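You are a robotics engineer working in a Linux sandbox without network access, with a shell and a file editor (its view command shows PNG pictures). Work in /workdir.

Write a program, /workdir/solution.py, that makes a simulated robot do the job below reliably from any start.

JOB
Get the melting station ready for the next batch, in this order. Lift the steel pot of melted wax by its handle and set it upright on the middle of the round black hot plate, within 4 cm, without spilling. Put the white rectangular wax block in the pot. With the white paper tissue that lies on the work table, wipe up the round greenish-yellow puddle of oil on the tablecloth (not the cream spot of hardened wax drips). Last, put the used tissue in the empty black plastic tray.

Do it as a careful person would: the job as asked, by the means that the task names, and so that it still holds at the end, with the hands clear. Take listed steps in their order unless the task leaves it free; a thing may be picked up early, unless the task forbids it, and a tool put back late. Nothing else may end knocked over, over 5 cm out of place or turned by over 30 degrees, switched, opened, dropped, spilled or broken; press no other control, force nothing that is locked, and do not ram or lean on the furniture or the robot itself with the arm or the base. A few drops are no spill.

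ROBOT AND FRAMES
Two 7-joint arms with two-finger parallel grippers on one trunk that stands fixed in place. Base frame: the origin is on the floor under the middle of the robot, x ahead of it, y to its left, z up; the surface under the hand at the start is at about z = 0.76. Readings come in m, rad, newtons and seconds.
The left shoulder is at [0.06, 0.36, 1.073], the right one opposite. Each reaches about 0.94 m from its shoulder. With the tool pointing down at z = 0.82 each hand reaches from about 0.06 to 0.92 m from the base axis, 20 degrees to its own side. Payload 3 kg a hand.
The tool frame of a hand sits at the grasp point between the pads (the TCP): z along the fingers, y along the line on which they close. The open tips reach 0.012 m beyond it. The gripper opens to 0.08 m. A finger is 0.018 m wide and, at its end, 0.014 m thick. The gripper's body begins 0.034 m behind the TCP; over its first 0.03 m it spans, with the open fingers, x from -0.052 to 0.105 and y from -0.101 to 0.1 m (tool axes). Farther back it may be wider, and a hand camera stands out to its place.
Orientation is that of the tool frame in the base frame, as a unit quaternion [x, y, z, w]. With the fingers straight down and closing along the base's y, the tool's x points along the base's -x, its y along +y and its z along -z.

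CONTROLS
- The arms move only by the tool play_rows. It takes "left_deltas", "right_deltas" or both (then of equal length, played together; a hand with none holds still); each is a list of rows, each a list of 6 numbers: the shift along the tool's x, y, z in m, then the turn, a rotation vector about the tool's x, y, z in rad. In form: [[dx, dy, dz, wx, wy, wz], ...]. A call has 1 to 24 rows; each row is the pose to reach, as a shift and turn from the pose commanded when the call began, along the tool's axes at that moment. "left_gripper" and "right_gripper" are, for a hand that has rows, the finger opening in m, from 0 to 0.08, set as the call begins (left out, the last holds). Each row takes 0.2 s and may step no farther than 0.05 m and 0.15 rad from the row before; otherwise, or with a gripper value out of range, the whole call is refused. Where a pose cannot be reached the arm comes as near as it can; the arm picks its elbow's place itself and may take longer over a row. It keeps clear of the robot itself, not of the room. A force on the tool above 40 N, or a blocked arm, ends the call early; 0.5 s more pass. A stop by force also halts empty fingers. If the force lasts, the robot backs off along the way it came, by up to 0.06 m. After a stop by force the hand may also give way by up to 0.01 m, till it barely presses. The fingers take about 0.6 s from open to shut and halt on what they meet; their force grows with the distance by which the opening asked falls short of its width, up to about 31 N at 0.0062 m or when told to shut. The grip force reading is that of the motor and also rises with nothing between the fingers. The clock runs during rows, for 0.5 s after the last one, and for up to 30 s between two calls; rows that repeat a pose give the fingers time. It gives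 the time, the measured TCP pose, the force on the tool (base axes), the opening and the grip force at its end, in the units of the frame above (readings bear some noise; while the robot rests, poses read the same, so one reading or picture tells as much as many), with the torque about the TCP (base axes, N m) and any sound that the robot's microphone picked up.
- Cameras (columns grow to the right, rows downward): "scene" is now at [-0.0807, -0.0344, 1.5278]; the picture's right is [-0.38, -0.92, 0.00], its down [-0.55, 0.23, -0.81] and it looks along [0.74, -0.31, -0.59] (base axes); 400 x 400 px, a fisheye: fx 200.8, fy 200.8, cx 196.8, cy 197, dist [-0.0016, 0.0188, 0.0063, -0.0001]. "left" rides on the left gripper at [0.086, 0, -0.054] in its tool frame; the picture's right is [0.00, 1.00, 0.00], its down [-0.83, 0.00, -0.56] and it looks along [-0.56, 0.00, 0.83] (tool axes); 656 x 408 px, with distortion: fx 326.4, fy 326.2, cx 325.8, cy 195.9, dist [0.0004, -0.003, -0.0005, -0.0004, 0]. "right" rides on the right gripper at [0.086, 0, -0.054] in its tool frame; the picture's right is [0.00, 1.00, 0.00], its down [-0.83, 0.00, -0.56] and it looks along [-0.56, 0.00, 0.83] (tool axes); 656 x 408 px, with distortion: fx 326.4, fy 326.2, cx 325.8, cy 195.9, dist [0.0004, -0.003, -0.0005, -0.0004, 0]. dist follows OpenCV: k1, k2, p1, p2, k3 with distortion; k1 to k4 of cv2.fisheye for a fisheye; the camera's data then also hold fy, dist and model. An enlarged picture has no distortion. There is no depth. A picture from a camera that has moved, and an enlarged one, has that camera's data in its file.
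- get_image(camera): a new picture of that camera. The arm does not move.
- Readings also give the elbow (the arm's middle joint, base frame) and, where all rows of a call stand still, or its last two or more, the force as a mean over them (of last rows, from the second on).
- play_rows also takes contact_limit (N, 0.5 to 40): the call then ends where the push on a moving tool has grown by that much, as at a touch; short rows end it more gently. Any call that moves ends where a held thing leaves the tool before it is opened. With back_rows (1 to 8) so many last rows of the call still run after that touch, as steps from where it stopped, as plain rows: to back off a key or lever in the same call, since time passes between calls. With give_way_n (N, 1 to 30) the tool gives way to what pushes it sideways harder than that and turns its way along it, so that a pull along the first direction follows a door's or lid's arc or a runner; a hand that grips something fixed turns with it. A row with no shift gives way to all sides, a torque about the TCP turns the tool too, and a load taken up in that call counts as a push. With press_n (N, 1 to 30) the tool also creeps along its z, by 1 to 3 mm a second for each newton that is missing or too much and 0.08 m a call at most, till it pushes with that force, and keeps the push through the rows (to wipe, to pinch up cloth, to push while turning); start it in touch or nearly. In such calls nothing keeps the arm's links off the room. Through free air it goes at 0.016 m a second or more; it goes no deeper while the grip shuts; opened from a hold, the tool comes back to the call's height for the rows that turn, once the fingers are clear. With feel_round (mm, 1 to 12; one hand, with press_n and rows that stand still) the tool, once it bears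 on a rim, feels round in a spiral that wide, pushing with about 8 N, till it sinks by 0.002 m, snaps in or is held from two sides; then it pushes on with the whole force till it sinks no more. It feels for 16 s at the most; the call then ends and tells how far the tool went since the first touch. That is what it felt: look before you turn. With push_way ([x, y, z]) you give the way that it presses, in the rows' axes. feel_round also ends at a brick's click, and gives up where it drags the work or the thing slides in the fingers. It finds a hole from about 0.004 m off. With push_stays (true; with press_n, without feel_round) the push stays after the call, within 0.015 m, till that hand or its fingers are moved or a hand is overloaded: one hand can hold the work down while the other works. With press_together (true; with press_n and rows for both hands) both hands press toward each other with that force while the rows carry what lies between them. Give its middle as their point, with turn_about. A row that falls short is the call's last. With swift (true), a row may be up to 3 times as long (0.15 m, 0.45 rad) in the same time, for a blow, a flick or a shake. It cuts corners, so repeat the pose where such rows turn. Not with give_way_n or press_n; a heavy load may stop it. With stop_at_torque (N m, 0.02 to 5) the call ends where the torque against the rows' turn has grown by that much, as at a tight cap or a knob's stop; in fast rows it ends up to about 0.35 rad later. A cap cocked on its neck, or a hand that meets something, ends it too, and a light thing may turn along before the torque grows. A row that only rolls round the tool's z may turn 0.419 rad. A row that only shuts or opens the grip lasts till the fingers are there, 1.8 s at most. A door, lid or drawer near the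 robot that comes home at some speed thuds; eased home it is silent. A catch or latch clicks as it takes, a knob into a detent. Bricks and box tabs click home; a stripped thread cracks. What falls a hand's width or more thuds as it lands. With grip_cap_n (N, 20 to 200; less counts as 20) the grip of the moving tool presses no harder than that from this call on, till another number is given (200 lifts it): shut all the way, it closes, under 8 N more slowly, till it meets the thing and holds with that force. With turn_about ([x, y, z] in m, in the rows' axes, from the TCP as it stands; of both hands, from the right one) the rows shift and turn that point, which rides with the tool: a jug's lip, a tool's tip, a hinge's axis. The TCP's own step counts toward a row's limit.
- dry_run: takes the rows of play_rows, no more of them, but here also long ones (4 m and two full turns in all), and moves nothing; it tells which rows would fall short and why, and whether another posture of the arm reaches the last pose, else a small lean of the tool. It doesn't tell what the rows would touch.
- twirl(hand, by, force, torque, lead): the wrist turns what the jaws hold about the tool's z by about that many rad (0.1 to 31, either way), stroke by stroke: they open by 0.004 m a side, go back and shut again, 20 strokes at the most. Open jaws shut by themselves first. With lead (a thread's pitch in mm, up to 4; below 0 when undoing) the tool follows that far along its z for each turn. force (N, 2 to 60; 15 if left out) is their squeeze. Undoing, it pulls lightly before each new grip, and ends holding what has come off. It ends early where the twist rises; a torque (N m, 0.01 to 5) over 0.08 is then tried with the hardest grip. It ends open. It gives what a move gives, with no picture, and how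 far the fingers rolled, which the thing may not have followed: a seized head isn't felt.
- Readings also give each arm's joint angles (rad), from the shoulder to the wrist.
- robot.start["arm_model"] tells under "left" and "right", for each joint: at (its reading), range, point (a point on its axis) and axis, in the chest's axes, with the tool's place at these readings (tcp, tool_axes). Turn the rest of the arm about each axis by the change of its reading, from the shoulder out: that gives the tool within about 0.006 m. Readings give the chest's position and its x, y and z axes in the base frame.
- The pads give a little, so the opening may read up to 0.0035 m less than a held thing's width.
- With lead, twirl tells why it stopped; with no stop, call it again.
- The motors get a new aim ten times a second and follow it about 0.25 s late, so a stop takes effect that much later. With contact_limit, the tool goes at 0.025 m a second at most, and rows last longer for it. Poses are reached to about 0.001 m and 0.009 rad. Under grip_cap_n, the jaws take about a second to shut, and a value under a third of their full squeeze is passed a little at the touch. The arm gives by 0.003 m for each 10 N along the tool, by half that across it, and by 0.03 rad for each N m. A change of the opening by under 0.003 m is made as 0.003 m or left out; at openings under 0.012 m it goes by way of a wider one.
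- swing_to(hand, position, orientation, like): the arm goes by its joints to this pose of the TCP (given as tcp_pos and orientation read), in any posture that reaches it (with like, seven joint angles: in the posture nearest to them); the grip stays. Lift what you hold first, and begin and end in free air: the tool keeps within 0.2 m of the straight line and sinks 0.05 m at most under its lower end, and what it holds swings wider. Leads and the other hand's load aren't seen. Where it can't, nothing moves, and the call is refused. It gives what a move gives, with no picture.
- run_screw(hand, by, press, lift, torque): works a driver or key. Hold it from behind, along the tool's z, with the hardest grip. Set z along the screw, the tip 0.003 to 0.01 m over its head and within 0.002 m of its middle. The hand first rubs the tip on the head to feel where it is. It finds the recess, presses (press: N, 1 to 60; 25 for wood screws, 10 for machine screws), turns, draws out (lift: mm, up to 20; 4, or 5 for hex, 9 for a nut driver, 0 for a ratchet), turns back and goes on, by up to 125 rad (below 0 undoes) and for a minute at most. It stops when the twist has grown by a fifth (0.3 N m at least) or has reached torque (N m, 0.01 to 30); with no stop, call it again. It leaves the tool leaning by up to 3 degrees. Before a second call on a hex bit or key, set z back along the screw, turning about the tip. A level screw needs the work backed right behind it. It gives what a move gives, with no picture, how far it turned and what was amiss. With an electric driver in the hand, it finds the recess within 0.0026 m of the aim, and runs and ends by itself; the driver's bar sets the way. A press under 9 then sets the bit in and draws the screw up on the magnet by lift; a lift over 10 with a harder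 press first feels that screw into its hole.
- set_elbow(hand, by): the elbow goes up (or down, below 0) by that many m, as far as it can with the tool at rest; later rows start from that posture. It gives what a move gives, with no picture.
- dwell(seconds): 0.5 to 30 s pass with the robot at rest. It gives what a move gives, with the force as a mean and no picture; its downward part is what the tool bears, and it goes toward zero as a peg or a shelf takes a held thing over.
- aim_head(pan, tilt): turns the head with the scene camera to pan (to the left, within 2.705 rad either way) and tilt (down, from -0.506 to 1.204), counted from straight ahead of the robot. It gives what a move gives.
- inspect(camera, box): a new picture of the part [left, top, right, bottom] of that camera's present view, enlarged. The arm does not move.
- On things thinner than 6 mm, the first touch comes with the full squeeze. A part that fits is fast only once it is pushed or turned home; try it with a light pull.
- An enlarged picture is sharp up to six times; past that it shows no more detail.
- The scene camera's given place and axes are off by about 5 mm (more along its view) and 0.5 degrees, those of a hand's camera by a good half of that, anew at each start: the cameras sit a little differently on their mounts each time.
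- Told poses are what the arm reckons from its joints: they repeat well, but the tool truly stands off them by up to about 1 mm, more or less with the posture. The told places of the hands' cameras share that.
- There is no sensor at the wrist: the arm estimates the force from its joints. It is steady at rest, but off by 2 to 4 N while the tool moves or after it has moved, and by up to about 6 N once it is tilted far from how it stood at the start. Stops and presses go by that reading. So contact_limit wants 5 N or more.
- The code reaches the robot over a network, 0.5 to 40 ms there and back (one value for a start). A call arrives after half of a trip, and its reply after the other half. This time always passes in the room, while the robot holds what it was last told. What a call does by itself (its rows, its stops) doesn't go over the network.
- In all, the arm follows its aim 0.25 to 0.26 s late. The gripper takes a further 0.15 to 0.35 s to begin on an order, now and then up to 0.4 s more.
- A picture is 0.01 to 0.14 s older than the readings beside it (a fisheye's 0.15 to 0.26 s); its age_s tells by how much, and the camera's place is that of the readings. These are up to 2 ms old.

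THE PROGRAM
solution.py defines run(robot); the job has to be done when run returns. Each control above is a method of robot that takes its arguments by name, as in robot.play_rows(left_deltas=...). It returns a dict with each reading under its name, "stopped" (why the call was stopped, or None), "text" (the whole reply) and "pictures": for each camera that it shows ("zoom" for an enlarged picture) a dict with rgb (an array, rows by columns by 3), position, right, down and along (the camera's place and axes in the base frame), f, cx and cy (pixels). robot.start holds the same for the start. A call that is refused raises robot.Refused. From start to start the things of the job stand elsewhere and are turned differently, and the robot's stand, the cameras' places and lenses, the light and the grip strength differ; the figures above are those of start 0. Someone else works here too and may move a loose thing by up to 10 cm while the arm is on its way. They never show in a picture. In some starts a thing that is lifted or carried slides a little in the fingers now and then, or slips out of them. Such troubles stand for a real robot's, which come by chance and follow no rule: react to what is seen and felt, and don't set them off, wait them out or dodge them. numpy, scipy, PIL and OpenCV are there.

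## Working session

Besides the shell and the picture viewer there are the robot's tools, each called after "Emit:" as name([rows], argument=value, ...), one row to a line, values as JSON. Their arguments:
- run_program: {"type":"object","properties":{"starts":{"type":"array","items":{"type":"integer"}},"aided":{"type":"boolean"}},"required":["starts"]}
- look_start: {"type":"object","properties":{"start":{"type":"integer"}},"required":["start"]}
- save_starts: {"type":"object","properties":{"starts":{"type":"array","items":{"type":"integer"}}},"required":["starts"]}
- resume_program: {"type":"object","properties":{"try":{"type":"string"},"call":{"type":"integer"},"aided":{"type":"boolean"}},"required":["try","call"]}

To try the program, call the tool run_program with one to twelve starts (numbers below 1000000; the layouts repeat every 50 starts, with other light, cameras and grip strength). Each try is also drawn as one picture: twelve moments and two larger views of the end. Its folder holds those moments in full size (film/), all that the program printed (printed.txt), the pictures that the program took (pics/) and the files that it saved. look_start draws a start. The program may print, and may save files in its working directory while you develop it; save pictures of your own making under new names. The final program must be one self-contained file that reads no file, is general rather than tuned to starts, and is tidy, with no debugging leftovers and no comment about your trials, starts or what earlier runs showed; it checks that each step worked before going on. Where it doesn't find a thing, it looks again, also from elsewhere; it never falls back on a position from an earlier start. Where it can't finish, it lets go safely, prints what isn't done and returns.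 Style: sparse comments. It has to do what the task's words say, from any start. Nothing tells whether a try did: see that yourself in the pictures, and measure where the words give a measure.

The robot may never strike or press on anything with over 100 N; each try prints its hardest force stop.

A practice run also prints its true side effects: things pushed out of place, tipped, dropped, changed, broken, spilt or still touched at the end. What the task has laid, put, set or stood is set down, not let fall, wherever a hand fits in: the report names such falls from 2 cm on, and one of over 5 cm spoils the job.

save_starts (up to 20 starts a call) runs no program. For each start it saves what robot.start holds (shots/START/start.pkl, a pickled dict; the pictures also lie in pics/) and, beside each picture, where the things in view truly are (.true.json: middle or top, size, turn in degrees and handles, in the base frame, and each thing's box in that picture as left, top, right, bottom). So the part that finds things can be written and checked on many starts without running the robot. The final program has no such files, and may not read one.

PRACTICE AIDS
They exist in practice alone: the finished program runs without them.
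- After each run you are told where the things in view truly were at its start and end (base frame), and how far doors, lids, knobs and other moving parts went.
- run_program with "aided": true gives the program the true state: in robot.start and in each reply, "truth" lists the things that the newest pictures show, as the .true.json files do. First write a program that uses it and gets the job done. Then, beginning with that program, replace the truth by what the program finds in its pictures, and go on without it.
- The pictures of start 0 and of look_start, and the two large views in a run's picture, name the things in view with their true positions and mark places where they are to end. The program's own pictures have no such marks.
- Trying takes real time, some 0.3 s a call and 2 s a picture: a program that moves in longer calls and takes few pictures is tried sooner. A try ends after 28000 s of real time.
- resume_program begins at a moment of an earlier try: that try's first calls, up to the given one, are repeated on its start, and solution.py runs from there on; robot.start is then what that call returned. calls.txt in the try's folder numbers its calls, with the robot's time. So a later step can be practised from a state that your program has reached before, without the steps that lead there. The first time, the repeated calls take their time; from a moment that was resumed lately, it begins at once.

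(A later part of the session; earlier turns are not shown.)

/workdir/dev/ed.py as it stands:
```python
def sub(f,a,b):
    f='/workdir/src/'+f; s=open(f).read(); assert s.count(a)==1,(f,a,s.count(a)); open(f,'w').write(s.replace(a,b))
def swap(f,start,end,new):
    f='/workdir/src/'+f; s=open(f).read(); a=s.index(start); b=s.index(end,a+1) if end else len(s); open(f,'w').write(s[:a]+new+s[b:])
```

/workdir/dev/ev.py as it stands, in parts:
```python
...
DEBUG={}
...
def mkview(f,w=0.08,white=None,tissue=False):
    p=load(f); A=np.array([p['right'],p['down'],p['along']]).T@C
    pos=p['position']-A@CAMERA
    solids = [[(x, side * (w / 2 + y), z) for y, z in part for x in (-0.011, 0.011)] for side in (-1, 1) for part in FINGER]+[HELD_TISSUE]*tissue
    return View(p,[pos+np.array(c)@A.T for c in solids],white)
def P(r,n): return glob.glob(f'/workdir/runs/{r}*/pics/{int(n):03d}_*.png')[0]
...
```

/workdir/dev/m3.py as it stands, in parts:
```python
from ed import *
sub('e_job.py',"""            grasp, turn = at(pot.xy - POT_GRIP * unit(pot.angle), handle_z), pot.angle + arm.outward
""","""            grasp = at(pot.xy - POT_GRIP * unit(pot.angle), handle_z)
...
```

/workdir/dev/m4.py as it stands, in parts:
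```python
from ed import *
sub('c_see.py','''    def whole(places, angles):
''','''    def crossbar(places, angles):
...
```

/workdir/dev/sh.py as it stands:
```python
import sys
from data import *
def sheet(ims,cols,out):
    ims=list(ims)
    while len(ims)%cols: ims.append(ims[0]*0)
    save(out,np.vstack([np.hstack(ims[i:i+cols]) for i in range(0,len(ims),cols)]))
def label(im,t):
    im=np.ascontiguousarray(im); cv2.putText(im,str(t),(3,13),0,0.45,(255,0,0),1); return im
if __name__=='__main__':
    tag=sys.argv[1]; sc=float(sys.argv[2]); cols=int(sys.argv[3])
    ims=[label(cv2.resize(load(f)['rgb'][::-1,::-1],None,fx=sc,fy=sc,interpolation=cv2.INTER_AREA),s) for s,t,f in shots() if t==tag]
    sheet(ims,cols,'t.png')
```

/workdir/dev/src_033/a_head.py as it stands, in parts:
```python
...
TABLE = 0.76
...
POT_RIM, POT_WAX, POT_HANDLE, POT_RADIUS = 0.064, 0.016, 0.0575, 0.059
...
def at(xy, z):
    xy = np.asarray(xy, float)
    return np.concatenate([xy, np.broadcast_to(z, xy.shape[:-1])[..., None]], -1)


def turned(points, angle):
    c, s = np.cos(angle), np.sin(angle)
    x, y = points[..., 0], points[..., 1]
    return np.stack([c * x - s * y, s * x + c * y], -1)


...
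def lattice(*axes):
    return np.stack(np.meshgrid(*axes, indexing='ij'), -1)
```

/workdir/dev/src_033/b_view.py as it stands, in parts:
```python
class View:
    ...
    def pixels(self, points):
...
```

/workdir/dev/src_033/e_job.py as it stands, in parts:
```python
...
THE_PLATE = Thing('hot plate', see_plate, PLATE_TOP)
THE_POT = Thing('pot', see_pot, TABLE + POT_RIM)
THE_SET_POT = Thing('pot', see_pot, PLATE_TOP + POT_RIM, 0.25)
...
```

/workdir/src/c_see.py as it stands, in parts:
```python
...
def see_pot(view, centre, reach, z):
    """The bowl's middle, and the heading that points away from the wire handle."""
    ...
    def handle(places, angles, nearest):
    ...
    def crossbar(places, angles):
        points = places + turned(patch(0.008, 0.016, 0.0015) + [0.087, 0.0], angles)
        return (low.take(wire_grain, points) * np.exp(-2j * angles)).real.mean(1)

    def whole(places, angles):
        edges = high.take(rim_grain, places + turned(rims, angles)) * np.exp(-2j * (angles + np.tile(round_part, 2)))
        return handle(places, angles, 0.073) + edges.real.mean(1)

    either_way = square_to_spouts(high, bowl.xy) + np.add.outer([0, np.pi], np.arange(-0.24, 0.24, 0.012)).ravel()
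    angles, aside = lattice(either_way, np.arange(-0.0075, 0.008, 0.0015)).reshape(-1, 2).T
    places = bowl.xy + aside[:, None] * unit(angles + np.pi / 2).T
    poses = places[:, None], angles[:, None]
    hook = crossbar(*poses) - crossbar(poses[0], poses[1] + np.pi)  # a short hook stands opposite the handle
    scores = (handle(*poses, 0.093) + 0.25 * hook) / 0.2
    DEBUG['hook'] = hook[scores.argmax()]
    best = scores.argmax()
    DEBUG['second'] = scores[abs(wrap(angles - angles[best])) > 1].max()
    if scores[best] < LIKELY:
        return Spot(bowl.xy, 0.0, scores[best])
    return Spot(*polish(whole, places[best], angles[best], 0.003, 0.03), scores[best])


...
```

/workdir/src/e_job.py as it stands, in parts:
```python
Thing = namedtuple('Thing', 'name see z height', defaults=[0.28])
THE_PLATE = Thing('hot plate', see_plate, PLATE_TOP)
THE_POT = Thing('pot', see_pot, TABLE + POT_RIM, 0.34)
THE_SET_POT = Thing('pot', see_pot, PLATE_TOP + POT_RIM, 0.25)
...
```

View /workdir/dev/t.png

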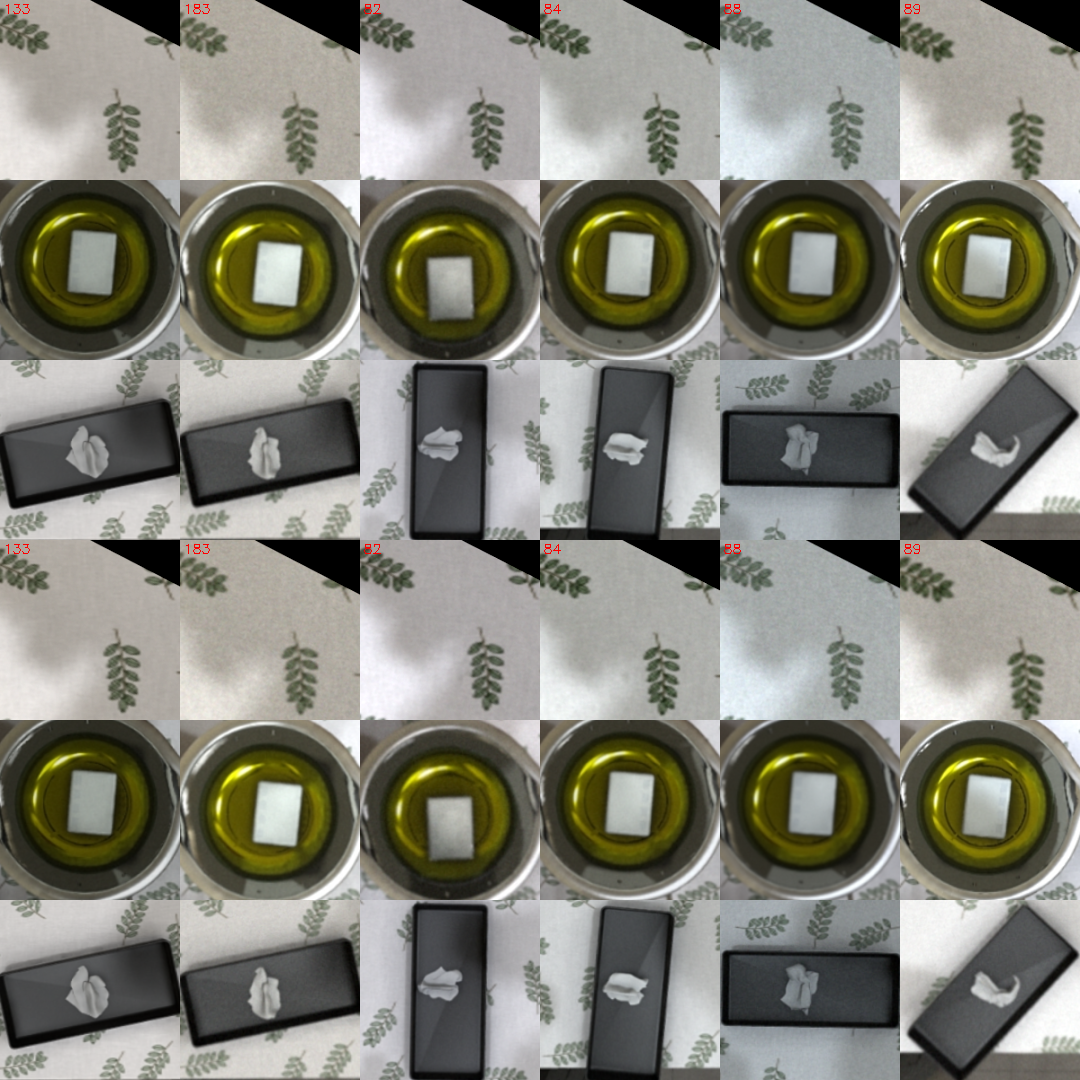

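```bash
cd /workdir/dev; python - <<'E'
from ev import *
L=lambda r:[f for f in sorted(glob.glob(f'/workdir/runs/{r}/pics/*left.png')) if '/000_' not in f]
ims=[]
for f in (L('038_start82')[3],L('033_start32')[3]):
    v=mkview(f); o=see_pot(v,np.array((0.68,0.19)),0.15,TABLE+POT_RIM); print(f,o,DEBUG,v.eye)
    xy=o.xy+turned(lattice(np.arange(-0.19,0.19,0.0004),np.arange(-0.045,0.045,0.0004)),o.angle)
    ims.append(cv2.remap(v.rgb,v.pixels(at(xy,TABLE+POT_HANDLE)).astype(np.float32),None,cv2.INTER_CUBIC).clip(0,255).astype(np.uint8).transpose(1,0,2))
sheet(ims,1,'t.png')
E
```

```text
/workdir/runs/038_start82/pics/011_left.png Spot(xy=array([0.67745739, 0.19189983]), angle=0.004203673205105049, score=np.float64(1.09653179335413), size=None) {'wax': 0.8343202055957445, 'disc': 2.728607849333353, 'spout': np.float64(0.21774989722648003), 'hook': np.float64(0.3114838856287263), 'second': np.float64(0.19113767185426234)} [0.679  0.1912 1.1647]
/workdir/runs/033_start32/pics/011_left.png None {'wax': 0.0, 'disc': 2.728607849333353, 'spout': np.float64(0.21774989722648003), 'hook': np.float64(0.3114838856287263), 'second': np.float64(0.19113767185426234)} [ 0.4007 -0.2203  1.2202]Traceback (most recent call last):
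  File "<stdin>", line 6, in <module>
AttributeError: 'NoneType' object has no attribute 'xy'
```

View /workdir/dev/t.png

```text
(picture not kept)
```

```bash
cd /workdir/dev; python - <<'E'
from ev import *
f=P('038_start82',11)
v=mkview(f); o=see_pot(v,np.array((0.68,0.19)),0.15,TABLE+POT_RIM)
xy=o.xy+turned(lattice(np.arange(-0.19,0.19,0.0004),np.arange(-0.045,0.045,0.0004)),o.angle)
sheet([cv2.remap(v.rgb,v.pixels(at(xy,TABLE+POT_HANDLE)).astype(np.float32),None,cv2.INTER_CUBIC).clip(0,255).astype(np.uint8).transpose(1,0,2)],1,'t2.png')
E
```

```text
(no output)
```

View /workdir/dev/t2.png

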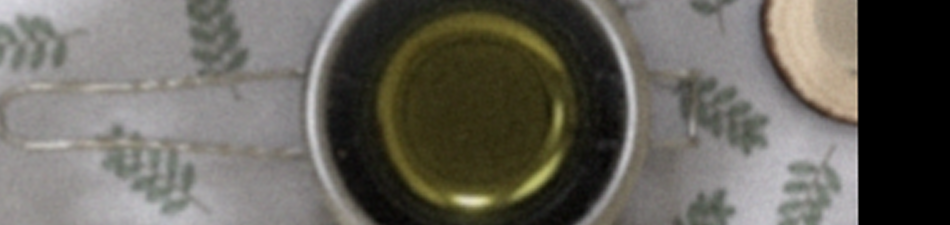

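```bash
cd /workdir/dev; python - <<'E'
from ed import *
sub('e_job.py',"THE_POT = Thing('pot', see_pot, TABLE + POT_RIM, 0.34)","THE_POT = Thing('pot', see_pot, TABLE + POT_RIM)")
swap('c_see.py',"    poses = places[:, None], angles[:, None]\n","    best = scores.argmax()",'''    each_place, each_angle = places[:, None], angles[:, None]
    hook = crossbar(each_place, each_angle) - crossbar(each_place, each_angle + np.pi)
    scores = (handle(each_place, each_angle, 0.093) + 0.25 * hook) / 0.17  # a short hook stands opposite the handle
    DEBUG['hook'] = hook[scores.argmax()]
''')
E
python ph5.py | grep -A3 -E '^(close|hover|set)'; cd ..; python dev/build.py final; awk 'length>120' solution.py; grep -nE 'DEBUG|log\(|open\(|start [0-9]' solution.py | grep -v 'np.log'; python -m pyflakes solution.py 2>&1 | head; grep -n '#' solution.py | cut -c1-150; cp solution.py dev/final_039.py
```

```text
close 53
 med [ 3.04  0.37  0.31 -0.    3.37  0.21  1.84] 
 min [ 1.9  -0.02  0.08 -0.03  0.46  0.01  0.98] 
 max [4.34 0.84 0.7  0.03 6.42 3.84 2.34]
--
hover 55
 med [ 3.26  0.09 -0.03  0.    3.42  0.27  2.34] 
 min [ 2.08 -0.06 -0.21 -0.04  0.15  0.02  1.72] 
 max [3.86 0.5  0.32 0.02 7.16 1.06 2.72]
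--
set 42
 med [ 3.2   0.52  0.45 -0.01  5.3   0.31  2.06] 
 min [ 2.67  0.33  0.12 -0.04  0.34  0.05  1.61] 
 max [ 3.7   0.77  0.61  0.05 12.06  7.5   2.31]
985 lines
python3.13: No module named pyflakes
21:# The hand, in its tool frame.
29:# The things: length, width and height; the pot's heights count from its foot.
36:# Held at this distance from its middle and with this lean, the pot stays level: the handle's end bears on the hand.
39:Spot = namedtuple('Spot', 'xy angle score size', defaults=[0.0, 1.0, None])  # a score of 1 or more is sure
132:        self.green = green - (red + blue) / 2 - 0.25 * self.warm  # shadows leave this unchanged
304:        each = edges.reshape(-1, 2, 4) @ [0.5, 0.5, -0.25, -0.25]  # a wire's two edges, and none beside it
320:    scores = (handle(each_place, each_angle, 0.093) + 0.25 * hook) / 0.17  # a short hook stands opposite the handle
458:        self.outward = -np.pi if side == 'left' else np.pi  # the turn that puts the camera on the far side
660:        if thing is self.used_tissue:  # too faint for the wide views
732:            turn = arm.outward + 2.3 + wrap(pot.angle - 2.3)  # the way round that the wrist allows
739:        turns_round = abs(arm.turn - arm.outward - POT_HEADING) > 0.8  # the right hand keeps away till that is done
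747:        ahead, low = unit(POT_HEADING), set_z + 0.012 + 0.15 * (POT_LEAN - arm.lean)  # with less lean the pot sags
774:            if np.linalg.norm(to_plate) < 0.4:  # keep the camera away from the tall things around the plate
800:            low = at(bowl.xy, PLATE_TOP + 0.034)  # any lower, and the hand meets the rim
845:            if outside.max() < 0.05:  # the fingers close along the tray's wall, clear of it
868:        z = self.touch + max(0.0015 - 0.0005 * self.wipes, -0.001)  # lightly at first, more firmly in later rounds
910:            if self.wipes == 1:  # a film hardly shows on the cloth's print, so all of the place is wiped twice
932:                xy = tray.xy + along * unit(tray.angle) + 0.011 * unit(turn)  # the tissue trails behind the fingers
```

Emit:
run_program(starts=[233,132])

```text
start 233: the program ran to its end; ended at 204 s after 110 calls; force stops 0; side effects: none; picture: runs/039_start233/film.png
truly, at the start (base frame, m): melting pot middle [0.507, 0.146, 0.792], turned 86.0 degrees; hot plate top [0.83, 0.26, 0.832], turned -90.0 degrees; wax block middle [0.597, -0.032, 0.769], turned 43.0 degrees; paper tissue middle [0.681, -0.064, 0.767], its own corners [[0.685, -0.014, 0.766], [0.681, -0.014, 0.766], [0.681, -0.014, 0.767], [0.685, -0.015, 0.767]], 29% lying open; black plastic tray middle [0.433, -0.29, 0.772], turned 102.0 degrees; fringed coaster middle [0.718, -0.284, 0.762], turned -90.0 degrees; wicked tealight tin middle [0.767, -0.131, 0.77], turned 4.0 degrees; power strip switch middle [0.619, 0.412, 0.79], turned to 12.0 degrees (shut -12.0, open 12.0); plastic beaker middle [0.768, 0.095, 0.816], turned -132.0 degrees; glass votive candle middle [0.839, -0.28, 0.786], turned -84.0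 degrees; hot plate plug middle [0.7, 0.413, 0.79], turned -90.0 degrees; hot plate cord middle [0.638, 0.357, 0.749]; glass votive candle middle [0.831, -0.332, 0.786], turned -48.0 degrees; wicked tealight tin middle [0.806, -0.131, 0.77], turned 17.0 degrees; heat dial middle [0.786, 0.199, 0.782], turned to 0.0 degrees (shut 0.0, open 180.0); power strip middle [0.663, 0.413, 0.774], turned -90.0 degrees
truly, at the end (base frame, m): melting pot middle [0.784, 0.252, 0.864], turned -79.0 degrees; hot plate top [0.83, 0.26, 0.832], turned -90.0 degrees; wax block middle [0.832, 0.258, 0.845], turned -6.0 degrees; paper tissue middle [0.431, -0.295, 0.767], its own corners [[0.447, -0.275, 0.765], [0.436, -0.283, 0.764], [0.414, -0.281, 0.764], [0.421, -0.284, 0.765]], 11% lying open; black plastic tray middle [0.433, -0.29, 0.772], turned 102.0 degrees; hot plate plug middle [0.7, 0.413, 0.79], turned -90.0 degrees; power strip middle [0.663, 0.413, 0.774], turned -90.0 degrees; hot plate cord middle [0.638, 0.357, 0.749]; empty tealight tin middle [0.775, 0.456, 0.868], turned -93.0 degrees; empty tealight tin middle [0.763, 0.452, 0.847], turned -74.0 degrees; empty tealight tin middle [0.753, 0.472, 0.84], turned -91.0 degrees; empty tealight tin middle [0.75, 0.496, 0.855], turned -90.0 degrees; empty tealight tin middle [0.749, 0.528, 0.87], turned -107.0 degrees; empty tealight tin middle [0.801, 0.445, 0.872], turned -80.0 degrees; empty tealight tin middle [0.786, 0.502, 0.86], turned 172.0 degrees; empty tealight tin middle [0.755, 0.518, 0.84], turned -80.0 degrees
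truly, parts that move: power strip switch turns from -12 (shut) to 12 (open) degrees: 12 at the start, 12 to 12 on the way, 12 at the end; heat dial turns from 0 (shut) to 180 (open) degrees: 0 at the start, 0 to 0 on the way, 0 at the end

start 132: the program ran to its end; ended at 196 s after 110 calls; force stops 0; side effects: wax block was let fall 2 cm into its place; picture: runs/039_start132/film.png
truly, at the start (base frame, m): melting pot middle [0.63, 0.19, 0.792], turned -90.0 degrees; hot plate top [0.93, 0.31, 0.832], turned -90.0 degrees; wax block middle [0.54, -0.131, 0.769], turned 85.0 degrees; paper tissue middle [0.781, -0.014, 0.767], its own corners [[0.785, 0.036, 0.766], [0.781, 0.036, 0.766], [0.781, 0.036, 0.767], [0.785, 0.035, 0.767]], 29% lying open; black plastic tray middle [0.535, -0.334, 0.772], turned 179.0 degrees; power strip switch middle [0.719, 0.462, 0.79], turned to 12.0 degrees (shut -12.0, open 12.0); plastic beaker middle [0.868, 0.145, 0.816], turned -132.0 degrees; hot plate cord middle [0.738, 0.407, 0.749]; fringed coaster middle [0.818, -0.234, 0.762], turned -90.0 degrees; wood slice coaster middle [0.864, 0.149, 0.765], turned -50.0 degrees; power strip middle [0.763, 0.463, 0.774], turned -90.0 degrees; heat dial middle [0.886, 0.249, 0.782], turned to 0.0 degrees (shut 0.0, open 180.0)
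truly, at the end (base frame, m): melting pot middle [0.881, 0.294, 0.864], turned -76.0 degrees; hot plate top [0.93, 0.31, 0.832], turned -90.0 degrees; wax block middle [0.922, 0.304, 0.845], turned 8.0 degrees; paper tissue middle [0.535, -0.33, 0.767], its own corners [[0.539, -0.356, 0.764], [0.541, -0.34, 0.764], [0.547, -0.321, 0.764], [0.559, -0.323, 0.766]], 10% lying open; black plastic tray middle [0.535, -0.334, 0.772], turned 179.0 degrees; power strip switch middle [0.719, 0.462, 0.79], turned to 12.0 degrees (shut -12.0, open 12.0); hot plate cord middle [0.738, 0.407, 0.749]
truly, parts that move: power strip switch turns from -12 (shut) to 12 (open) degrees: 12 at the start, 12 to 12 on the way, 12 at the end; heat dial turns from 0 (shut) to 180 (open) degrees: 0 at the start, 0 to 0 on the way, 0 at the end
```

```bash
cd /workdir; cmp solution.py dev/final_039.py && echo same
```

```text
same
```

Emit:
run_program(starts=[40,41,42,43,44,45,46,47,48,49])

```text
start 40: the program ran to its end; ended at 198 s after 109 calls; force stops 0; side effects: none; picture: runs/040_start40/film.png
truly, at the start (base frame, m): melting pot middle [0.476, 0.123, 0.792], turned -85.0 degrees; hot plate top [0.83, 0.21, 0.832], turned -90.0 degrees; wax block middle [0.422, -0.167, 0.769], turned -167.0 degrees; paper tissue middle [0.681, -0.114, 0.767], its own corners [[0.685, -0.064, 0.766], [0.681, -0.064, 0.766], [0.681, -0.064, 0.767], [0.685, -0.065, 0.767]], 29% lying open; black plastic tray middle [0.487, -0.467, 0.772], turned 53.0 degrees; empty tealight tin middle [0.801, 0.395, 0.872], turned -80.0 degrees; heat dial middle [0.786, 0.149, 0.782], turned to 0.0 degrees (shut 0.0, open 180.0); empty tealight tin middle [0.775,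 0.406, 0.868], turned -93.0 degrees; hot plate plug middle [0.7, 0.363, 0.79], turned -90.0 degrees; empty tealight tin middle [0.763, 0.402, 0.847], turned -74.0 degrees; hot plate middle [0.83, 0.21, 0.796], turned -90.0 degrees; plastic beaker middle [0.768, 0.045, 0.816], turned -132.0 degrees; power strip switch middle [0.619, 0.362, 0.79], turned to 12.0 degrees (shut -12.0, open 12.0); empty tealight tin middle [0.753, 0.422, 0.84], turned -91.0 degrees; hot plate cord middle [0.638, 0.307, 0.749]; power strip middle [0.663, 0.363, 0.774], turned -90.0 degrees
truly, at the end (base frame, m): melting pot middle [0.782, 0.202, 0.864], turned -80.0 degrees; hot plate top [0.83, 0.21, 0.832], turned -90.0 degrees; wax block middle [0.83, 0.208, 0.845], turned 174.0 degrees; paper tissue middle [0.485, -0.461, 0.767], its own corners [[0.503, -0.468, 0.764], [0.49, -0.465, 0.764], [0.478, -0.452, 0.764], [0.503, -0.435, 0.764]], 13% lying open; black plastic tray middle [0.487, -0.467, 0.772], turned 53.0 degrees; power strip switch middle [0.619, 0.362, 0.79], turned to 12.0 degrees (shut -12.0, open 12.0); hot plate plug middle [0.7, 0.363, 0.79], turned -90.0 degrees; empty tealight tin middle [0.775, 0.406, 0.868], turned -93.0 degrees; empty tealight tin middle [0.749, 0.478, 0.87], turned -107.0 degrees; power strip middle [0.663, 0.363, 0.774], turned -90.0 degrees; empty tealight tin middle [0.763, 0.402, 0.847], turned -74.0 degrees; empty tealight tin middle [0.75, 0.446, 0.855], turned -90.0 degrees; empty tealight tin middle [0.753, 0.422, 0.84], turned -91.0 degrees; empty tealight tin middle [0.801, 0.395, 0.872], turned -80.0 degrees; hot plate cord middle [0.638, 0.307, 0.749]; empty tealight tin middle [0.755, 0.468, 0.84], turned -80.0 degrees
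truly, parts that move: heat dial turns from 0 (shut) to 180 (open) degrees: 0 at the start, 0 to 0 on the way, 0 at the end; power strip switch turns from -12 (shut) to 12 (open) degrees: 12 at the start, 12 to 12 on the way, 12 at the end

start 41: the program ran to its end; ended at 198 s after 112 calls; force stops 0; side effects: none; picture: runs/040_start41/film.png
truly, at the start (base frame, m): melting pot middle [0.558, 0.171, 0.792], turned -99.0 degrees; hot plate top [0.88, 0.26, 0.832], turned -90.0 degrees; wax block middle [0.403, -0.073, 0.769], turned 77.0 degrees; paper tissue middle [0.731, -0.064, 0.767], its own corners [[0.735, -0.014, 0.766], [0.731, -0.014, 0.766], [0.731, -0.014, 0.767], [0.735, -0.015, 0.767]], 29% lying open; black plastic tray middle [0.503, -0.369, 0.772], turned 127.0 degrees; fringed coaster middle [0.768, -0.284, 0.762], turned -90.0 degrees; power strip switch middle [0.669, 0.412, 0.79], turned to 12.0 degrees (shut -12.0, open 12.0); hot plate cord middle [0.688, 0.357, 0.749]; power strip middle [0.713, 0.413, 0.774], turned -90.0 degrees; hot plate plug middle [0.75, 0.413, 0.79], turned -90.0 degrees; wicked tealight tin middle [0.817, -0.131, 0.77], turned 4.0 degrees; glass votive candle middle [0.881, -0.332, 0.786], turned -48.0 degrees; glass votive candle middle [0.889, -0.28, 0.786], turned -84.0 degrees; glass votive candle middle [0.874, -0.385, 0.786], turned -56.0 degrees; glass votive candle middle [0.866, -0.437, 0.786], turned -82.0 degrees; wicked tealight tin middle [0.856, -0.131, 0.77], turned 17.0 degrees
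truly, at the end (base frame, m): melting pot middle [0.834, 0.253, 0.864], turned -78.0 degrees; hot plate top [0.88, 0.26, 0.832], turned -90.0 degrees; wax block middle [0.871, 0.259, 0.845], turned -6.0 degrees; paper tissue middle [0.508, -0.369, 0.767], its own corners [[0.484, -0.392, 0.764], [0.51, -0.37, 0.764], [0.513, -0.366, 0.764], [0.535, -0.391, 0.764]], 15% lying open; black plastic tray middle [0.503, -0.369, 0.772], turned 127.0 degrees; power strip middle [0.713, 0.413, 0.774], turned -90.0 degrees; hot plate cord middle [0.688, 0.357, 0.749]; hot plate plug middle [0.75, 0.413, 0.79], turned -90.0 degrees; empty tealight tin middle [0.825, 0.456, 0.868], turned -93.0 degrees; empty tealight tin middle [0.813, 0.452, 0.847], turned -74.0 degrees; empty tealight tin middle [0.803, 0.472, 0.84], turned -91.0 degrees; empty tealight tin middle [0.8, 0.496, 0.855], turned -90.0 degrees; empty tealight tin middle [0.799, 0.528, 0.87], turned -107.0 degrees; empty tealight tin middle [0.851, 0.445, 0.872], turned -80.0 degrees
truly, parts that move: power strip switch turns from -12 (shut) to 12 (open) degrees: 12 at the start, 12 to 12 on the way, 12 at the end; heat dial turns from 0 (shut) to 180 (open) degrees: 0 at the start, 0 to 0 on the way, 0 at the end

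start 42: the program ran to its end; ended at 200 s after 112 calls; force stops 0; side effects: none; picture: runs/040_start42/film.png
truly, at the start (base frame, m): melting pot middle [0.43, 0.19, 0.792], turned -90.0 degrees; hot plate top [0.73, 0.31, 0.832], turned -90.0 degrees; wax block middle [0.252, -0.103, 0.769], turned -136.0 degrees; paper tissue middle [0.581, -0.014, 0.767], its own corners [[0.585, 0.036, 0.766], [0.581, 0.036, 0.766], [0.581, 0.036, 0.767], [0.585, 0.035, 0.767]], 29% lying open; black plastic tray middle [0.377, -0.291, 0.772], turned -22.0 degrees; fringed coaster middle [0.618, -0.234, 0.762], turned -90.0 degrees; wicked tealight tin middle [0.667, -0.081, 0.77], turned 4.0 degrees; glass votive candle middle [0.739, -0.23, 0.786], turned -84.0 degrees; glass votive candle middle [0.731, -0.282, 0.786], turned -48.0 degrees; wicked tealight tin middle [0.706, -0.081, 0.77], turned 17.0 degrees; glass votive candle middle [0.724, -0.335, 0.786], turned -56.0 degrees; wicked tealight tin middle [0.698, -0.043, 0.771], turned -157.0 degrees; wick holder stick middle [0.747, -0.106, 0.773], turned -164.0 degrees; plastic beaker middle [0.668, 0.145, 0.816], turned -132.0 degrees; glass votive candle middle [0.79, -0.237, 0.786], turned -73.0 degrees; glass votive candle middle [0.716, -0.387, 0.786], turned -82.0 degrees
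truly, at the end (base frame, m): melting pot middle [0.689, 0.305, 0.864], turned -78.0 degrees; hot plate top [0.73, 0.31, 0.832], turned -90.0 degrees; wax block middle [0.74, 0.307, 0.845], turned 175.0 degrees; paper tissue middle [0.382, -0.295, 0.767], its own corners [[0.387, -0.334, 0.767], [0.383, -0.312, 0.764], [0.385, -0.283, 0.764], [0.407, -0.292, 0.764]], 14% lying open; black plastic tray middle [0.377, -0.291, 0.772], turned -22.0 degrees; power strip switch middle [0.519, 0.462, 0.79], turned to 12.0 degrees (shut -12.0, open 12.0); empty tealight tin middle [0.675, 0.506, 0.868], turned -93.0 degrees; empty tealight tin middle [0.701, 0.495, 0.872], turned -80.0 degrees; empty tealight tin middle [0.663, 0.502, 0.847], turned -74.0 degrees; hot plate plug middle [0.6, 0.463, 0.79], turned -90.0 degrees; empty tealight tin middle [0.653, 0.522, 0.84], turned -91.0 degrees; power strip middle [0.563, 0.463, 0.774], turned -90.0 degrees; empty tealight tin middle [0.65, 0.546, 0.855], turned -90.0 degrees; hot plate cord middle [0.538, 0.407, 0.749]; empty tealight tin middle [0.729, 0.515, 0.878], turned -76.0 degrees; empty tealight tin middle [0.649, 0.578, 0.87], turned -107.0 degrees
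truly, parts that move: heat dial turns from 0 (shut) to 180 (open) degrees: 0 at the start, 0 to 0 on the way, 0 at the end; power strip switch turns from -12 (shut) to 12 (open) degrees: 12 at the start, 12 to 12 on the way, 12 at the end

start 43: the program ran to its end; ended at 185 s after 107 calls; force stops 0; side effects: none; picture: runs/040_start43/film.png
truly, at the start (base frame, m): melting pot middle [0.53, 0.09, 0.792], turned -90.0 degrees; hot plate top [0.83, 0.21, 0.832], turned -90.0 degrees; wax block middle [0.401, -0.115, 0.769], turned -77.0 degrees; paper tissue middle [0.681, -0.114, 0.767], its own corners [[0.685, -0.064, 0.766], [0.681, -0.064, 0.766], [0.681, -0.064, 0.767], [0.685, -0.065, 0.767]], 29% lying open; black plastic tray middle [0.569, -0.314, 0.772], turned 100.0 degrees; empty tealight tin middle [0.775, 0.406, 0.868], turned -93.0 degrees; empty tealight tin middle [0.801, 0.395, 0.872], turned -80.0 degrees; power strip switch middle [0.619, 0.362, 0.79], turned to 12.0 degrees (shut -12.0, open 12.0); empty tealight tin middle [0.763, 0.402, 0.847], turned -74.0 degrees; hot plate plug middle [0.7, 0.363, 0.79], turned -90.0 degrees; empty tealight tin middle [0.753, 0.422, 0.84], turned -91.0 degrees; empty tealight tin middle [0.75, 0.446, 0.855], turned -90.0 degrees; empty tealight tin middle [0.749, 0.478, 0.87], turned -107.0 degrees; power strip middle [0.663, 0.363, 0.774], turned -90.0 degrees; empty tealight tin middle [0.829, 0.415, 0.878], turned -76.0 degrees; empty tealight tin middle [0.809, 0.42, 0.858], turned -88.0 degrees
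truly, at the end (base frame, m): melting pot middle [0.782, 0.2, 0.864], turned -77.0 degrees; hot plate top [0.83, 0.21, 0.832], turned -90.0 degrees; wax block middle [0.83, 0.202, 0.845], turned 176.0 degrees; paper tissue middle [0.562, -0.31, 0.766], its own corners [[0.578, -0.296, 0.764], [0.57, -0.303, 0.765], [0.547, -0.309, 0.764], [0.553, -0.282, 0.764]], 12% lying open; black plastic tray middle [0.569, -0.314, 0.772], turned 100.0 degrees; hot plate plug middle [0.7, 0.363, 0.79], turned -90.0 degrees; empty tealight tin middle [0.775, 0.406, 0.868], turned -93.0 degrees; power strip middle [0.663, 0.363, 0.774], turned -90.0 degrees; empty tealight tin middle [0.749, 0.478, 0.87], turned -107.0 degrees; empty tealight tin middle [0.763, 0.402, 0.847], turned -74.0 degrees; empty tealight tin middle [0.75, 0.446, 0.855], turned -90.0 degrees; empty tealight tin middle [0.753, 0.422, 0.84], turned -91.0 degrees; empty tealight tin middle [0.801, 0.395, 0.872], turned -80.0 degrees; hot plate cord middle [0.638, 0.307, 0.749]; empty tealight tin middle [0.755, 0.468, 0.84], turned -80.0 degrees; empty tealight tin middle [0.786, 0.452, 0.86], turned 172.0 degrees
truly, parts that move: power strip switch turns from -12 (shut) to 12 (open) degrees: 12 at the start, 12 to 12 on the way, 12 at the end; heat dial turns from 0 (shut) to 180 (open) degrees: 0 at the start, 0 to 0 on the way, 0 at the end

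start 44: the program ran to its end; ended at 183 s after 105 calls; force stops 0; side effects: none; picture: runs/040_start44/film.png
truly, at the start (base frame, m): melting pot middle [0.58, 0.09, 0.792], turned -90.0 degrees; hot plate top [0.88, 0.21, 0.832], turned -90.0 degrees; wax block middle [0.439, -0.076, 0.769], turned -88.0 degrees; paper tissue middle [0.731, -0.114, 0.767], its own corners [[0.735, -0.064, 0.766], [0.731, -0.064, 0.766], [0.731, -0.064, 0.767], [0.735, -0.065, 0.767]], 29% lying open; black plastic tray middle [0.545, -0.403, 0.772], turned 81.0 degrees; power strip switch middle [0.669, 0.362, 0.79], turned to 12.0 degrees (shut -12.0, open 12.0); hot plate plug middle [0.75, 0.363, 0.79], turned -90.0 degrees; empty tealight tin middle [0.825, 0.406, 0.868], turned -93.0 degrees; empty tealight tin middle [0.813, 0.402, 0.847], turned -74.0 degrees; power strip middle [0.713, 0.363, 0.774], turned -90.0 degrees; empty tealight tin middle [0.803, 0.422, 0.84], turned -91.0 degrees; empty tealight tin middle [0.851, 0.395, 0.872], turned -80.0 degrees; hot plate cord middle [0.688, 0.307, 0.749]; empty tealight tin middle [0.8, 0.446, 0.855], turned -90.0 degrees; empty tealight tin middle [0.799, 0.478, 0.87], turned -107.0 degrees; empty tealight tin middle [0.859, 0.42, 0.858], turned -88.0 degrees
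truly, at the end (base frame, m): melting pot middle [0.835, 0.199, 0.864], turned -79.0 degrees; hot plate top [0.88, 0.21, 0.832], turned -90.0 degrees; wax block middle [0.872, 0.206, 0.845], turned 175.0 degrees; paper tissue middle [0.54, -0.402, 0.767], its own corners [[0.564, -0.403, 0.764], [0.547, -0.392, 0.764], [0.528, -0.393, 0.764], [0.544, -0.379, 0.764]], 12% lying open; black plastic tray middle [0.545, -0.403, 0.772], turned 81.0 degrees; power strip switch middle [0.669, 0.362, 0.79], turned to 12.0 degrees (shut -12.0, open 12.0); power strip middle [0.713, 0.363, 0.774], turned -90.0 degrees; hot plate plug middle [0.75, 0.363, 0.79], turned -90.0 degrees; hot plate cord middle [0.688, 0.307, 0.749]; empty tealight tin middle [0.799, 0.478, 0.87], turned -107.0 degrees; empty tealight tin middle [0.825, 0.406, 0.868], turned -93.0 degrees; empty tealight tin middle [0.8, 0.446, 0.855], turned -90.0 degrees; empty tealight tin middle [0.813, 0.402, 0.847], turned -74.0 degrees; empty tealight tin middle [0.803, 0.422, 0.84], turned -91.0 degrees; empty tealight tin middle [0.851, 0.395, 0.872], turned -80.0 degrees; empty tealight tin middle [0.805, 0.468, 0.84], turned -80.0 degrees
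truly, parts that move: power strip switch turns from -12 (shut) to 12 (open) degrees: 12 at the start, 12 to 12 on the way, 12 at the end; heat dial turns from 0 (shut) to 180 (open) degrees: 0 at the start, 0 to 0 on the way, 0 at the end

start 45: the program ran to its end; ended at 197 s after 118 calls; force stops 0; side effects: none; picture: runs/040_start45/film.png
truly, at the start (base frame, m): melting pot middle [0.53, 0.09, 0.792], turned -90.0 degrees; hot plate top [0.83, 0.21, 0.832], turned -90.0 degrees; wax block middle [0.398, -0.16, 0.769], turned -174.0 degrees; paper tissue middle [0.681, -0.114, 0.767], its own corners [[0.685, -0.064, 0.766], [0.681, -0.064, 0.766], [0.681, -0.064, 0.767], [0.685, -0.065, 0.767]], 29% lying open; black plastic tray middle [0.466, -0.415, 0.772], turned 7.0 degrees; power strip switch middle [0.619, 0.362, 0.79], turned to 12.0 degrees (shut -12.0, open 12.0); hot plate plug middle [0.7, 0.363, 0.79], turned -90.0 degrees; hot plate cord middle [0.638, 0.307, 0.749]; power strip middle [0.663, 0.363, 0.774], turned -90.0 degrees; empty tealight tin middle [0.775, 0.406, 0.868], turned -93.0 degrees; empty tealight tin middle [0.763, 0.402, 0.847], turned -74.0 degrees; empty tealight tin middle [0.801, 0.395, 0.872], turned -80.0 degrees; empty tealight tin middle [0.753, 0.422, 0.84], turned -91.0 degrees; empty tealight tin middle [0.75, 0.446, 0.855], turned -90.0 degrees; empty tealight tin middle [0.749, 0.478, 0.87], turned -107.0 degrees; heat dial middle [0.786, 0.149, 0.782], turned to 0.0 degrees (shut 0.0, open 180.0)
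truly, at the end (base frame, m): melting pot middle [0.785, 0.202, 0.864], turned -79.0 degrees; hot plate top [0.83, 0.21, 0.832], turned -90.0 degrees; wax block middle [0.835, 0.207, 0.845], turned 175.0 degrees; paper tissue middle [0.465, -0.403, 0.767], its own corners [[0.477, -0.406, 0.764], [0.475, -0.391, 0.764], [0.476, -0.386, 0.764], [0.492, -0.394, 0.764]], 13% lying open; black plastic tray middle [0.466, -0.415, 0.772], turned 7.0 degrees; power strip switch middle [0.619, 0.362, 0.79], turned to 12.0 degrees (shut -12.0, open 12.0); hot plate plug middle [0.7, 0.363, 0.79], turned -90.0 degrees; empty tealight tin middle [0.775, 0.406, 0.868], turned -93.0 degrees; empty tealight tin middle [0.749, 0.478, 0.87], turned -107.0 degrees; power strip middle [0.663, 0.363, 0.774], turned -90.0 degrees; empty tealight tin middle [0.763, 0.402, 0.847], turned -74.0 degrees; empty tealight tin middle [0.75, 0.446, 0.855], turned -90.0 degrees; empty tealight tin middle [0.753, 0.422, 0.84], turned -91.0 degrees; empty tealight tin middle [0.801, 0.395, 0.872], turned -80.0 degrees; hot plate cord middle [0.638, 0.307, 0.749]; empty tealight tin middle [0.755, 0.468, 0.84], turned -80.0 degrees
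truly, parts that move: power strip switch turns from -12 (shut) to 12 (open) degrees: 12 at the start, 12 to 12 on the way, 12 at the end; heat dial turns from 0 (shut) to 180 (open) degrees: 0 at the start, 0 to 0 on the way, 0 at the end

start 46: the program ran to its end; ended at 185 s after 106 calls; force stops 0; side effects: none; picture: runs/040_start46/film.png
truly, at the start (base frame, m): melting pot middle [0.48, 0.09, 0.792], turned -90.0 degrees; hot plate top [0.78, 0.21, 0.832], turned -90.0 degrees; wax block middle [0.569, -0.017, 0.769], turned -146.0 degrees; paper tissue middle [0.631, -0.114, 0.767], its own corners [[0.635, -0.064, 0.766], [0.631, -0.064, 0.766], [0.631, -0.064, 0.767], [0.635, -0.065, 0.767]], 29% lying open; black plastic tray middle [0.348, -0.266, 0.772], turned 130.0 degrees; power strip switch middle [0.569, 0.362, 0.79], turned to 12.0 degrees (shut -12.0, open 12.0); hot plate plug middle [0.65, 0.363, 0.79], turned -90.0 degrees; empty tealight tin middle [0.725, 0.406, 0.868], turned -93.0 degrees; empty tealight tin middle [0.713, 0.402, 0.847], turned -74.0 degrees; empty tealight tin middle [0.751, 0.395, 0.872], turned -80.0 degrees; power strip middle [0.613, 0.363, 0.774], turned -90.0 degrees; empty tealight tin middle [0.703, 0.422, 0.84], turned -91.0 degrees; hot plate cord middle [0.588, 0.307, 0.749]; empty tealight tin middle [0.7, 0.446, 0.855], turned -90.0 degrees; empty tealight tin middle [0.699, 0.478, 0.87], turned -107.0 degrees; empty tealight tin middle [0.779, 0.415, 0.878], turned -76.0 degrees
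truly, at the end (base frame, m): melting pot middle [0.732, 0.198, 0.864], turned -77.0 degrees; hot plate top [0.78, 0.21, 0.832], turned -90.0 degrees; wax block middle [0.782, 0.201, 0.845], turned 175.0 degrees; paper tissue middle [0.349, -0.27, 0.767], its own corners [[0.349, -0.282, 0.765], [0.345, -0.281, 0.765], [0.357, -0.269, 0.764], [0.363, -0.269, 0.764]], 7% lying open; black plastic tray middle [0.348, -0.266, 0.772], turned 130.0 degrees; empty tealight tin middle [0.725, 0.406, 0.868], turned -93.0 degrees; empty tealight tin middle [0.699, 0.478, 0.87], turned -107.0 degrees; empty tealight tin middle [0.713, 0.402, 0.847], turned -74.0 degrees; empty tealight tin middle [0.7, 0.446, 0.855], turned -90.0 degrees; hot plate plug middle [0.65, 0.363, 0.79], turned -90.0 degrees; empty tealight tin middle [0.703, 0.422, 0.84], turned -91.0 degrees; empty tealight tin middle [0.751, 0.395, 0.872], turned -80.0 degrees; power strip middle [0.613, 0.363, 0.774], turned -90.0 degrees; empty tealight tin middle [0.736, 0.452, 0.86], turned 172.0 degrees; empty tealight tin middle [0.779, 0.415, 0.878], turned -76.0 degrees; empty tealight tin middle [0.705, 0.468, 0.84], turned -80.0 degrees
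truly, parts that move: power strip switch turns from -12 (shut) to 12 (open) degrees: 12 at the start, 12 to 12 on the way, 12 at the end; heat dial turns from 0 (shut) to 180 (open) degrees: 0 at the start, 0 to 0 on the way, 0 at the end

start 47: the program ran to its end; ended at 178 s after 106 calls; force stops 0; side effects: none; picture: runs/040_start47/film.png
truly, at the start (base frame, m): melting pot middle [0.515, 0.168, 0.792], turned -103.0 degrees; hot plate top [0.83, 0.26, 0.832], turned -90.0 degrees; wax block middle [0.35, -0.042, 0.769], turned -20.0 degrees; paper tissue middle [0.681, -0.064, 0.767], its own corners [[0.685, -0.014, 0.766], [0.681, -0.014, 0.766], [0.681, -0.014, 0.767], [0.685, -0.015, 0.767]], 29% lying open; black plastic tray middle [0.586, -0.304, 0.772], turned -77.0 degrees; power strip switch middle [0.619, 0.412, 0.79], turned to 12.0 degrees (shut -12.0, open 12.0); fringed coaster middle [0.718, -0.284, 0.762], turned -90.0 degrees; hot plate plug middle [0.7, 0.413, 0.79], turned -90.0 degrees; hot plate cord middle [0.638, 0.357, 0.749]; power strip middle [0.663, 0.413, 0.774], turned -90.0 degrees; empty tealight tin middle [0.775, 0.456, 0.868], turned -93.0 degrees; empty tealight tin middle [0.763, 0.452, 0.847], turned -74.0 degrees; wicked tealight tin middle [0.767, -0.131, 0.77], turned 4.0 degrees; empty tealight tin middle [0.801, 0.445, 0.872], turned -80.0 degrees; empty tealight tin middle [0.753, 0.472, 0.84], turned -91.0 degrees; plastic beaker middle [0.768, 0.095, 0.816], turned -132.0 degrees
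truly, at the end (base frame, m): melting pot middle [0.784, 0.254, 0.864], turned -79.0 degrees; hot plate top [0.83, 0.26, 0.832], turned -90.0 degrees; wax block middle [0.833, 0.26, 0.845], turned -4.0 degrees; paper tissue middle [0.586, -0.307, 0.768], its own corners [[0.59, -0.297, 0.764], [0.591, -0.294, 0.766], [0.582, -0.309, 0.765], [0.565, -0.296, 0.764]], 10% lying open; black plastic tray middle [0.586, -0.304, 0.772], turned -77.0 degrees; power strip switch middle [0.619, 0.412, 0.79], turned to 12.0 degrees (shut -12.0, open 12.0); hot plate plug middle [0.7, 0.413, 0.79], turned -90.0 degrees; power strip middle [0.663, 0.413, 0.774], turned -90.0 degrees; hot plate cord middle [0.638, 0.357, 0.749]; empty tealight tin middle [0.775, 0.456, 0.868], turned -93.0 degrees; empty tealight tin middle [0.763, 0.452, 0.847], turned -74.0 degrees; empty tealight tin middle [0.753, 0.472, 0.84], turned -91.0 degrees; empty tealight tin middle [0.75, 0.496, 0.855], turned -90.0 degrees; empty tealight tin middle [0.749, 0.528, 0.87], turned -107.0 degrees; empty tealight tin middle [0.801, 0.445, 0.872], turned -80.0 degrees; empty tealight tin middle [0.786, 0.502, 0.86], turned 172.0 degrees
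truly, parts that move: power strip switch turns from -12 (shut) to 12 (open) degrees: 12 at the start, 12 to 12 on the way, 12 at the end; heat dial turns from 0 (shut) to 180 (open) degrees: 0 at the start, 0 to 0 on the way, 0 at the end

start 48: the program ran to its end; ended at 200 s after 113 calls; force stops 0; side effects: none; picture: runs/040_start48/film.png
truly, at the start (base frame, m): melting pot middle [0.432, 0.001, 0.792], turned -83.0 degrees; hot plate top [0.83, 0.16, 0.832], turned -90.0 degrees; wax block middle [0.408, -0.213, 0.769], turned 78.0 degrees; paper tissue middle [0.681, -0.164, 0.767], its own corners [[0.685, -0.114, 0.766], [0.681, -0.114, 0.766], [0.681, -0.114, 0.767], [0.685, -0.115, 0.767]], 29% lying open; black plastic tray middle [0.412, -0.373, 0.772], turned -135.0 degrees; empty tealight tin middle [0.801, 0.345, 0.872], turned -80.0 degrees; empty tealight tin middle [0.775, 0.356, 0.868], turned -93.0 degrees; empty tealight tin middle [0.763, 0.352, 0.847], turned -74.0 degrees; hot plate plug middle [0.7, 0.313, 0.79], turned -90.0 degrees; power strip switch middle [0.619, 0.312, 0.79], turned to 12.0 degrees (shut -12.0, open 12.0); heat dial middle [0.786, 0.099, 0.782], turned to 0.0 degrees (shut 0.0, open 180.0); hot plate middle [0.83, 0.16, 0.796], turned -90.0 degrees; empty tealight tin middle [0.753, 0.372, 0.84], turned -91.0 degrees; empty tealight tin middle [0.829, 0.365, 0.878], turned -76.0 degrees; power strip middle [0.663, 0.313, 0.774], turned -90.0 degrees; empty tealight tin middle [0.809, 0.37, 0.858], turned -88.0 degrees
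truly, at the end (base frame, m): melting pot middle [0.784, 0.148, 0.864], turned -77.0 degrees; hot plate top [0.83, 0.16, 0.832], turned -90.0 degrees; wax block middle [0.837, 0.151, 0.845], turned -6.0 degrees; paper tissue middle [0.411, -0.366, 0.767], its own corners [[0.433, -0.371, 0.764], [0.425, -0.369, 0.764], [0.409, -0.349, 0.764], [0.421, -0.35, 0.764]], 8% lying open; black plastic tray middle [0.412, -0.373, 0.772], turned -135.0 degrees; empty tealight tin middle [0.749, 0.428, 0.87], turned -107.0 degrees; empty tealight tin middle [0.75, 0.396, 0.855], turned -90.0 degrees; empty tealight tin middle [0.775, 0.356, 0.868], turned -93.0 degrees; empty tealight tin middle [0.753, 0.372, 0.84], turned -91.0 degrees; hot plate plug middle [0.7, 0.313, 0.79], turned -90.0 degrees; empty tealight tin middle [0.763, 0.352, 0.847], turned -74.0 degrees; power strip middle [0.663, 0.313, 0.774], turned -90.0 degrees; empty tealight tin middle [0.801, 0.345, 0.872], turned -80.0 degrees; empty tealight tin middle [0.768, 0.433, 0.857], turned -103.0 degrees; empty tealight tin middle [0.755, 0.418, 0.84], turned -80.0 degrees; empty tealight tin middle [0.786, 0.402, 0.86], turned 172.0 degrees
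truly, parts that move: power strip switch turns from -12 (shut) to 12 (open) degrees: 12 at the start, 12 to 12 on the way, 12 at the end; heat dial turns from 0 (shut) to 180 (open) degrees: 0 at the start, 0 to 0 on the way, 0 at the end

start 49: the program ran to its end; ended at 197 s after 110 calls; force stops 0; side effects: none; picture: runs/040_start49/film.png
truly, at the start (base frame, m): melting pot middle [0.53, 0.14, 0.792], turned -90.0 degrees; hot plate top [0.83, 0.26, 0.832], turned -90.0 degrees; wax block middle [0.415, -0.091, 0.769], turned -76.0 degrees; paper tissue middle [0.681, -0.064, 0.767], its own corners [[0.685, -0.014, 0.766], [0.681, -0.014, 0.766], [0.681, -0.014, 0.767], [0.685, -0.015, 0.767]], 29% lying open; black plastic tray middle [0.418, -0.311, 0.772], turned 112.0 degrees; fringed coaster middle [0.718, -0.284, 0.762], turned -90.0 degrees; plastic beaker middle [0.768, 0.095, 0.816], turned -132.0 degrees; heat dial middle [0.786, 0.199, 0.782], turned to 0.0 degrees (shut 0.0, open 180.0); power strip switch middle [0.619, 0.412, 0.79], turned to 12.0 degrees (shut -12.0, open 12.0); glass votive candle middle [0.831, -0.332, 0.786], turned -48.0 degrees; glass votive candle middle [0.824, -0.385, 0.786], turned -56.0 degrees; hot plate cord middle [0.638, 0.357, 0.749]; glass votive candle middle [0.839, -0.28, 0.786], turned -84.0 degrees; hot plate plug middle [0.7, 0.413, 0.79], turned -90.0 degrees; wood slice coaster middle [0.764, 0.099, 0.765], turned -50.0 degrees; glass votive candle middle [0.816, -0.437, 0.786], turned -82.0 degrees
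truly, at the end (base frame, m): melting pot middle [0.784, 0.254, 0.864], turned -79.0 degrees; hot plate top [0.83, 0.26, 0.832], turned -90.0 degrees; wax block middle [0.834, 0.259, 0.845], turned 175.0 degrees; paper tissue middle [0.418, -0.307, 0.767], its own corners [[0.441, -0.288, 0.764], [0.423, -0.296, 0.764], [0.394, -0.304, 0.764], [0.398, -0.296, 0.764]], 9% lying open; black plastic tray middle [0.418, -0.311, 0.772], turned 112.0 degrees; power strip switch middle [0.619, 0.412, 0.79], turned to 12.0 degrees (shut -12.0, open 12.0); hot plate plug middle [0.7, 0.413, 0.79], turned -90.0 degrees; power strip middle [0.663, 0.413, 0.774], turned -90.0 degrees; hot plate cord middle [0.638, 0.357, 0.749]; empty tealight tin middle [0.775, 0.456, 0.868], turned -93.0 degrees; empty tealight tin middle [0.763, 0.452, 0.847], turned -74.0 degrees; empty tealight tin middle [0.753, 0.472, 0.84], turned -91.0 degrees; empty tealight tin middle [0.75, 0.496, 0.855], turned -90.0 degrees; empty tealight tin middle [0.801, 0.445, 0.872], turned -80.0 degrees; empty tealight tin middle [0.749, 0.528, 0.87], turned -107.0 degrees; empty tealight tin middle [0.786, 0.502, 0.86], turned 172.0 degrees
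truly, parts that move: heat dial turns from 0 (shut) to 180 (open) degrees: 0 at the start, 0 to 0 on the way, 0 at the end; power strip switch turns from -12 (shut) to 12 (open) degrees: 12 at the start, 12 to 12 on the way, 12 at the end
```

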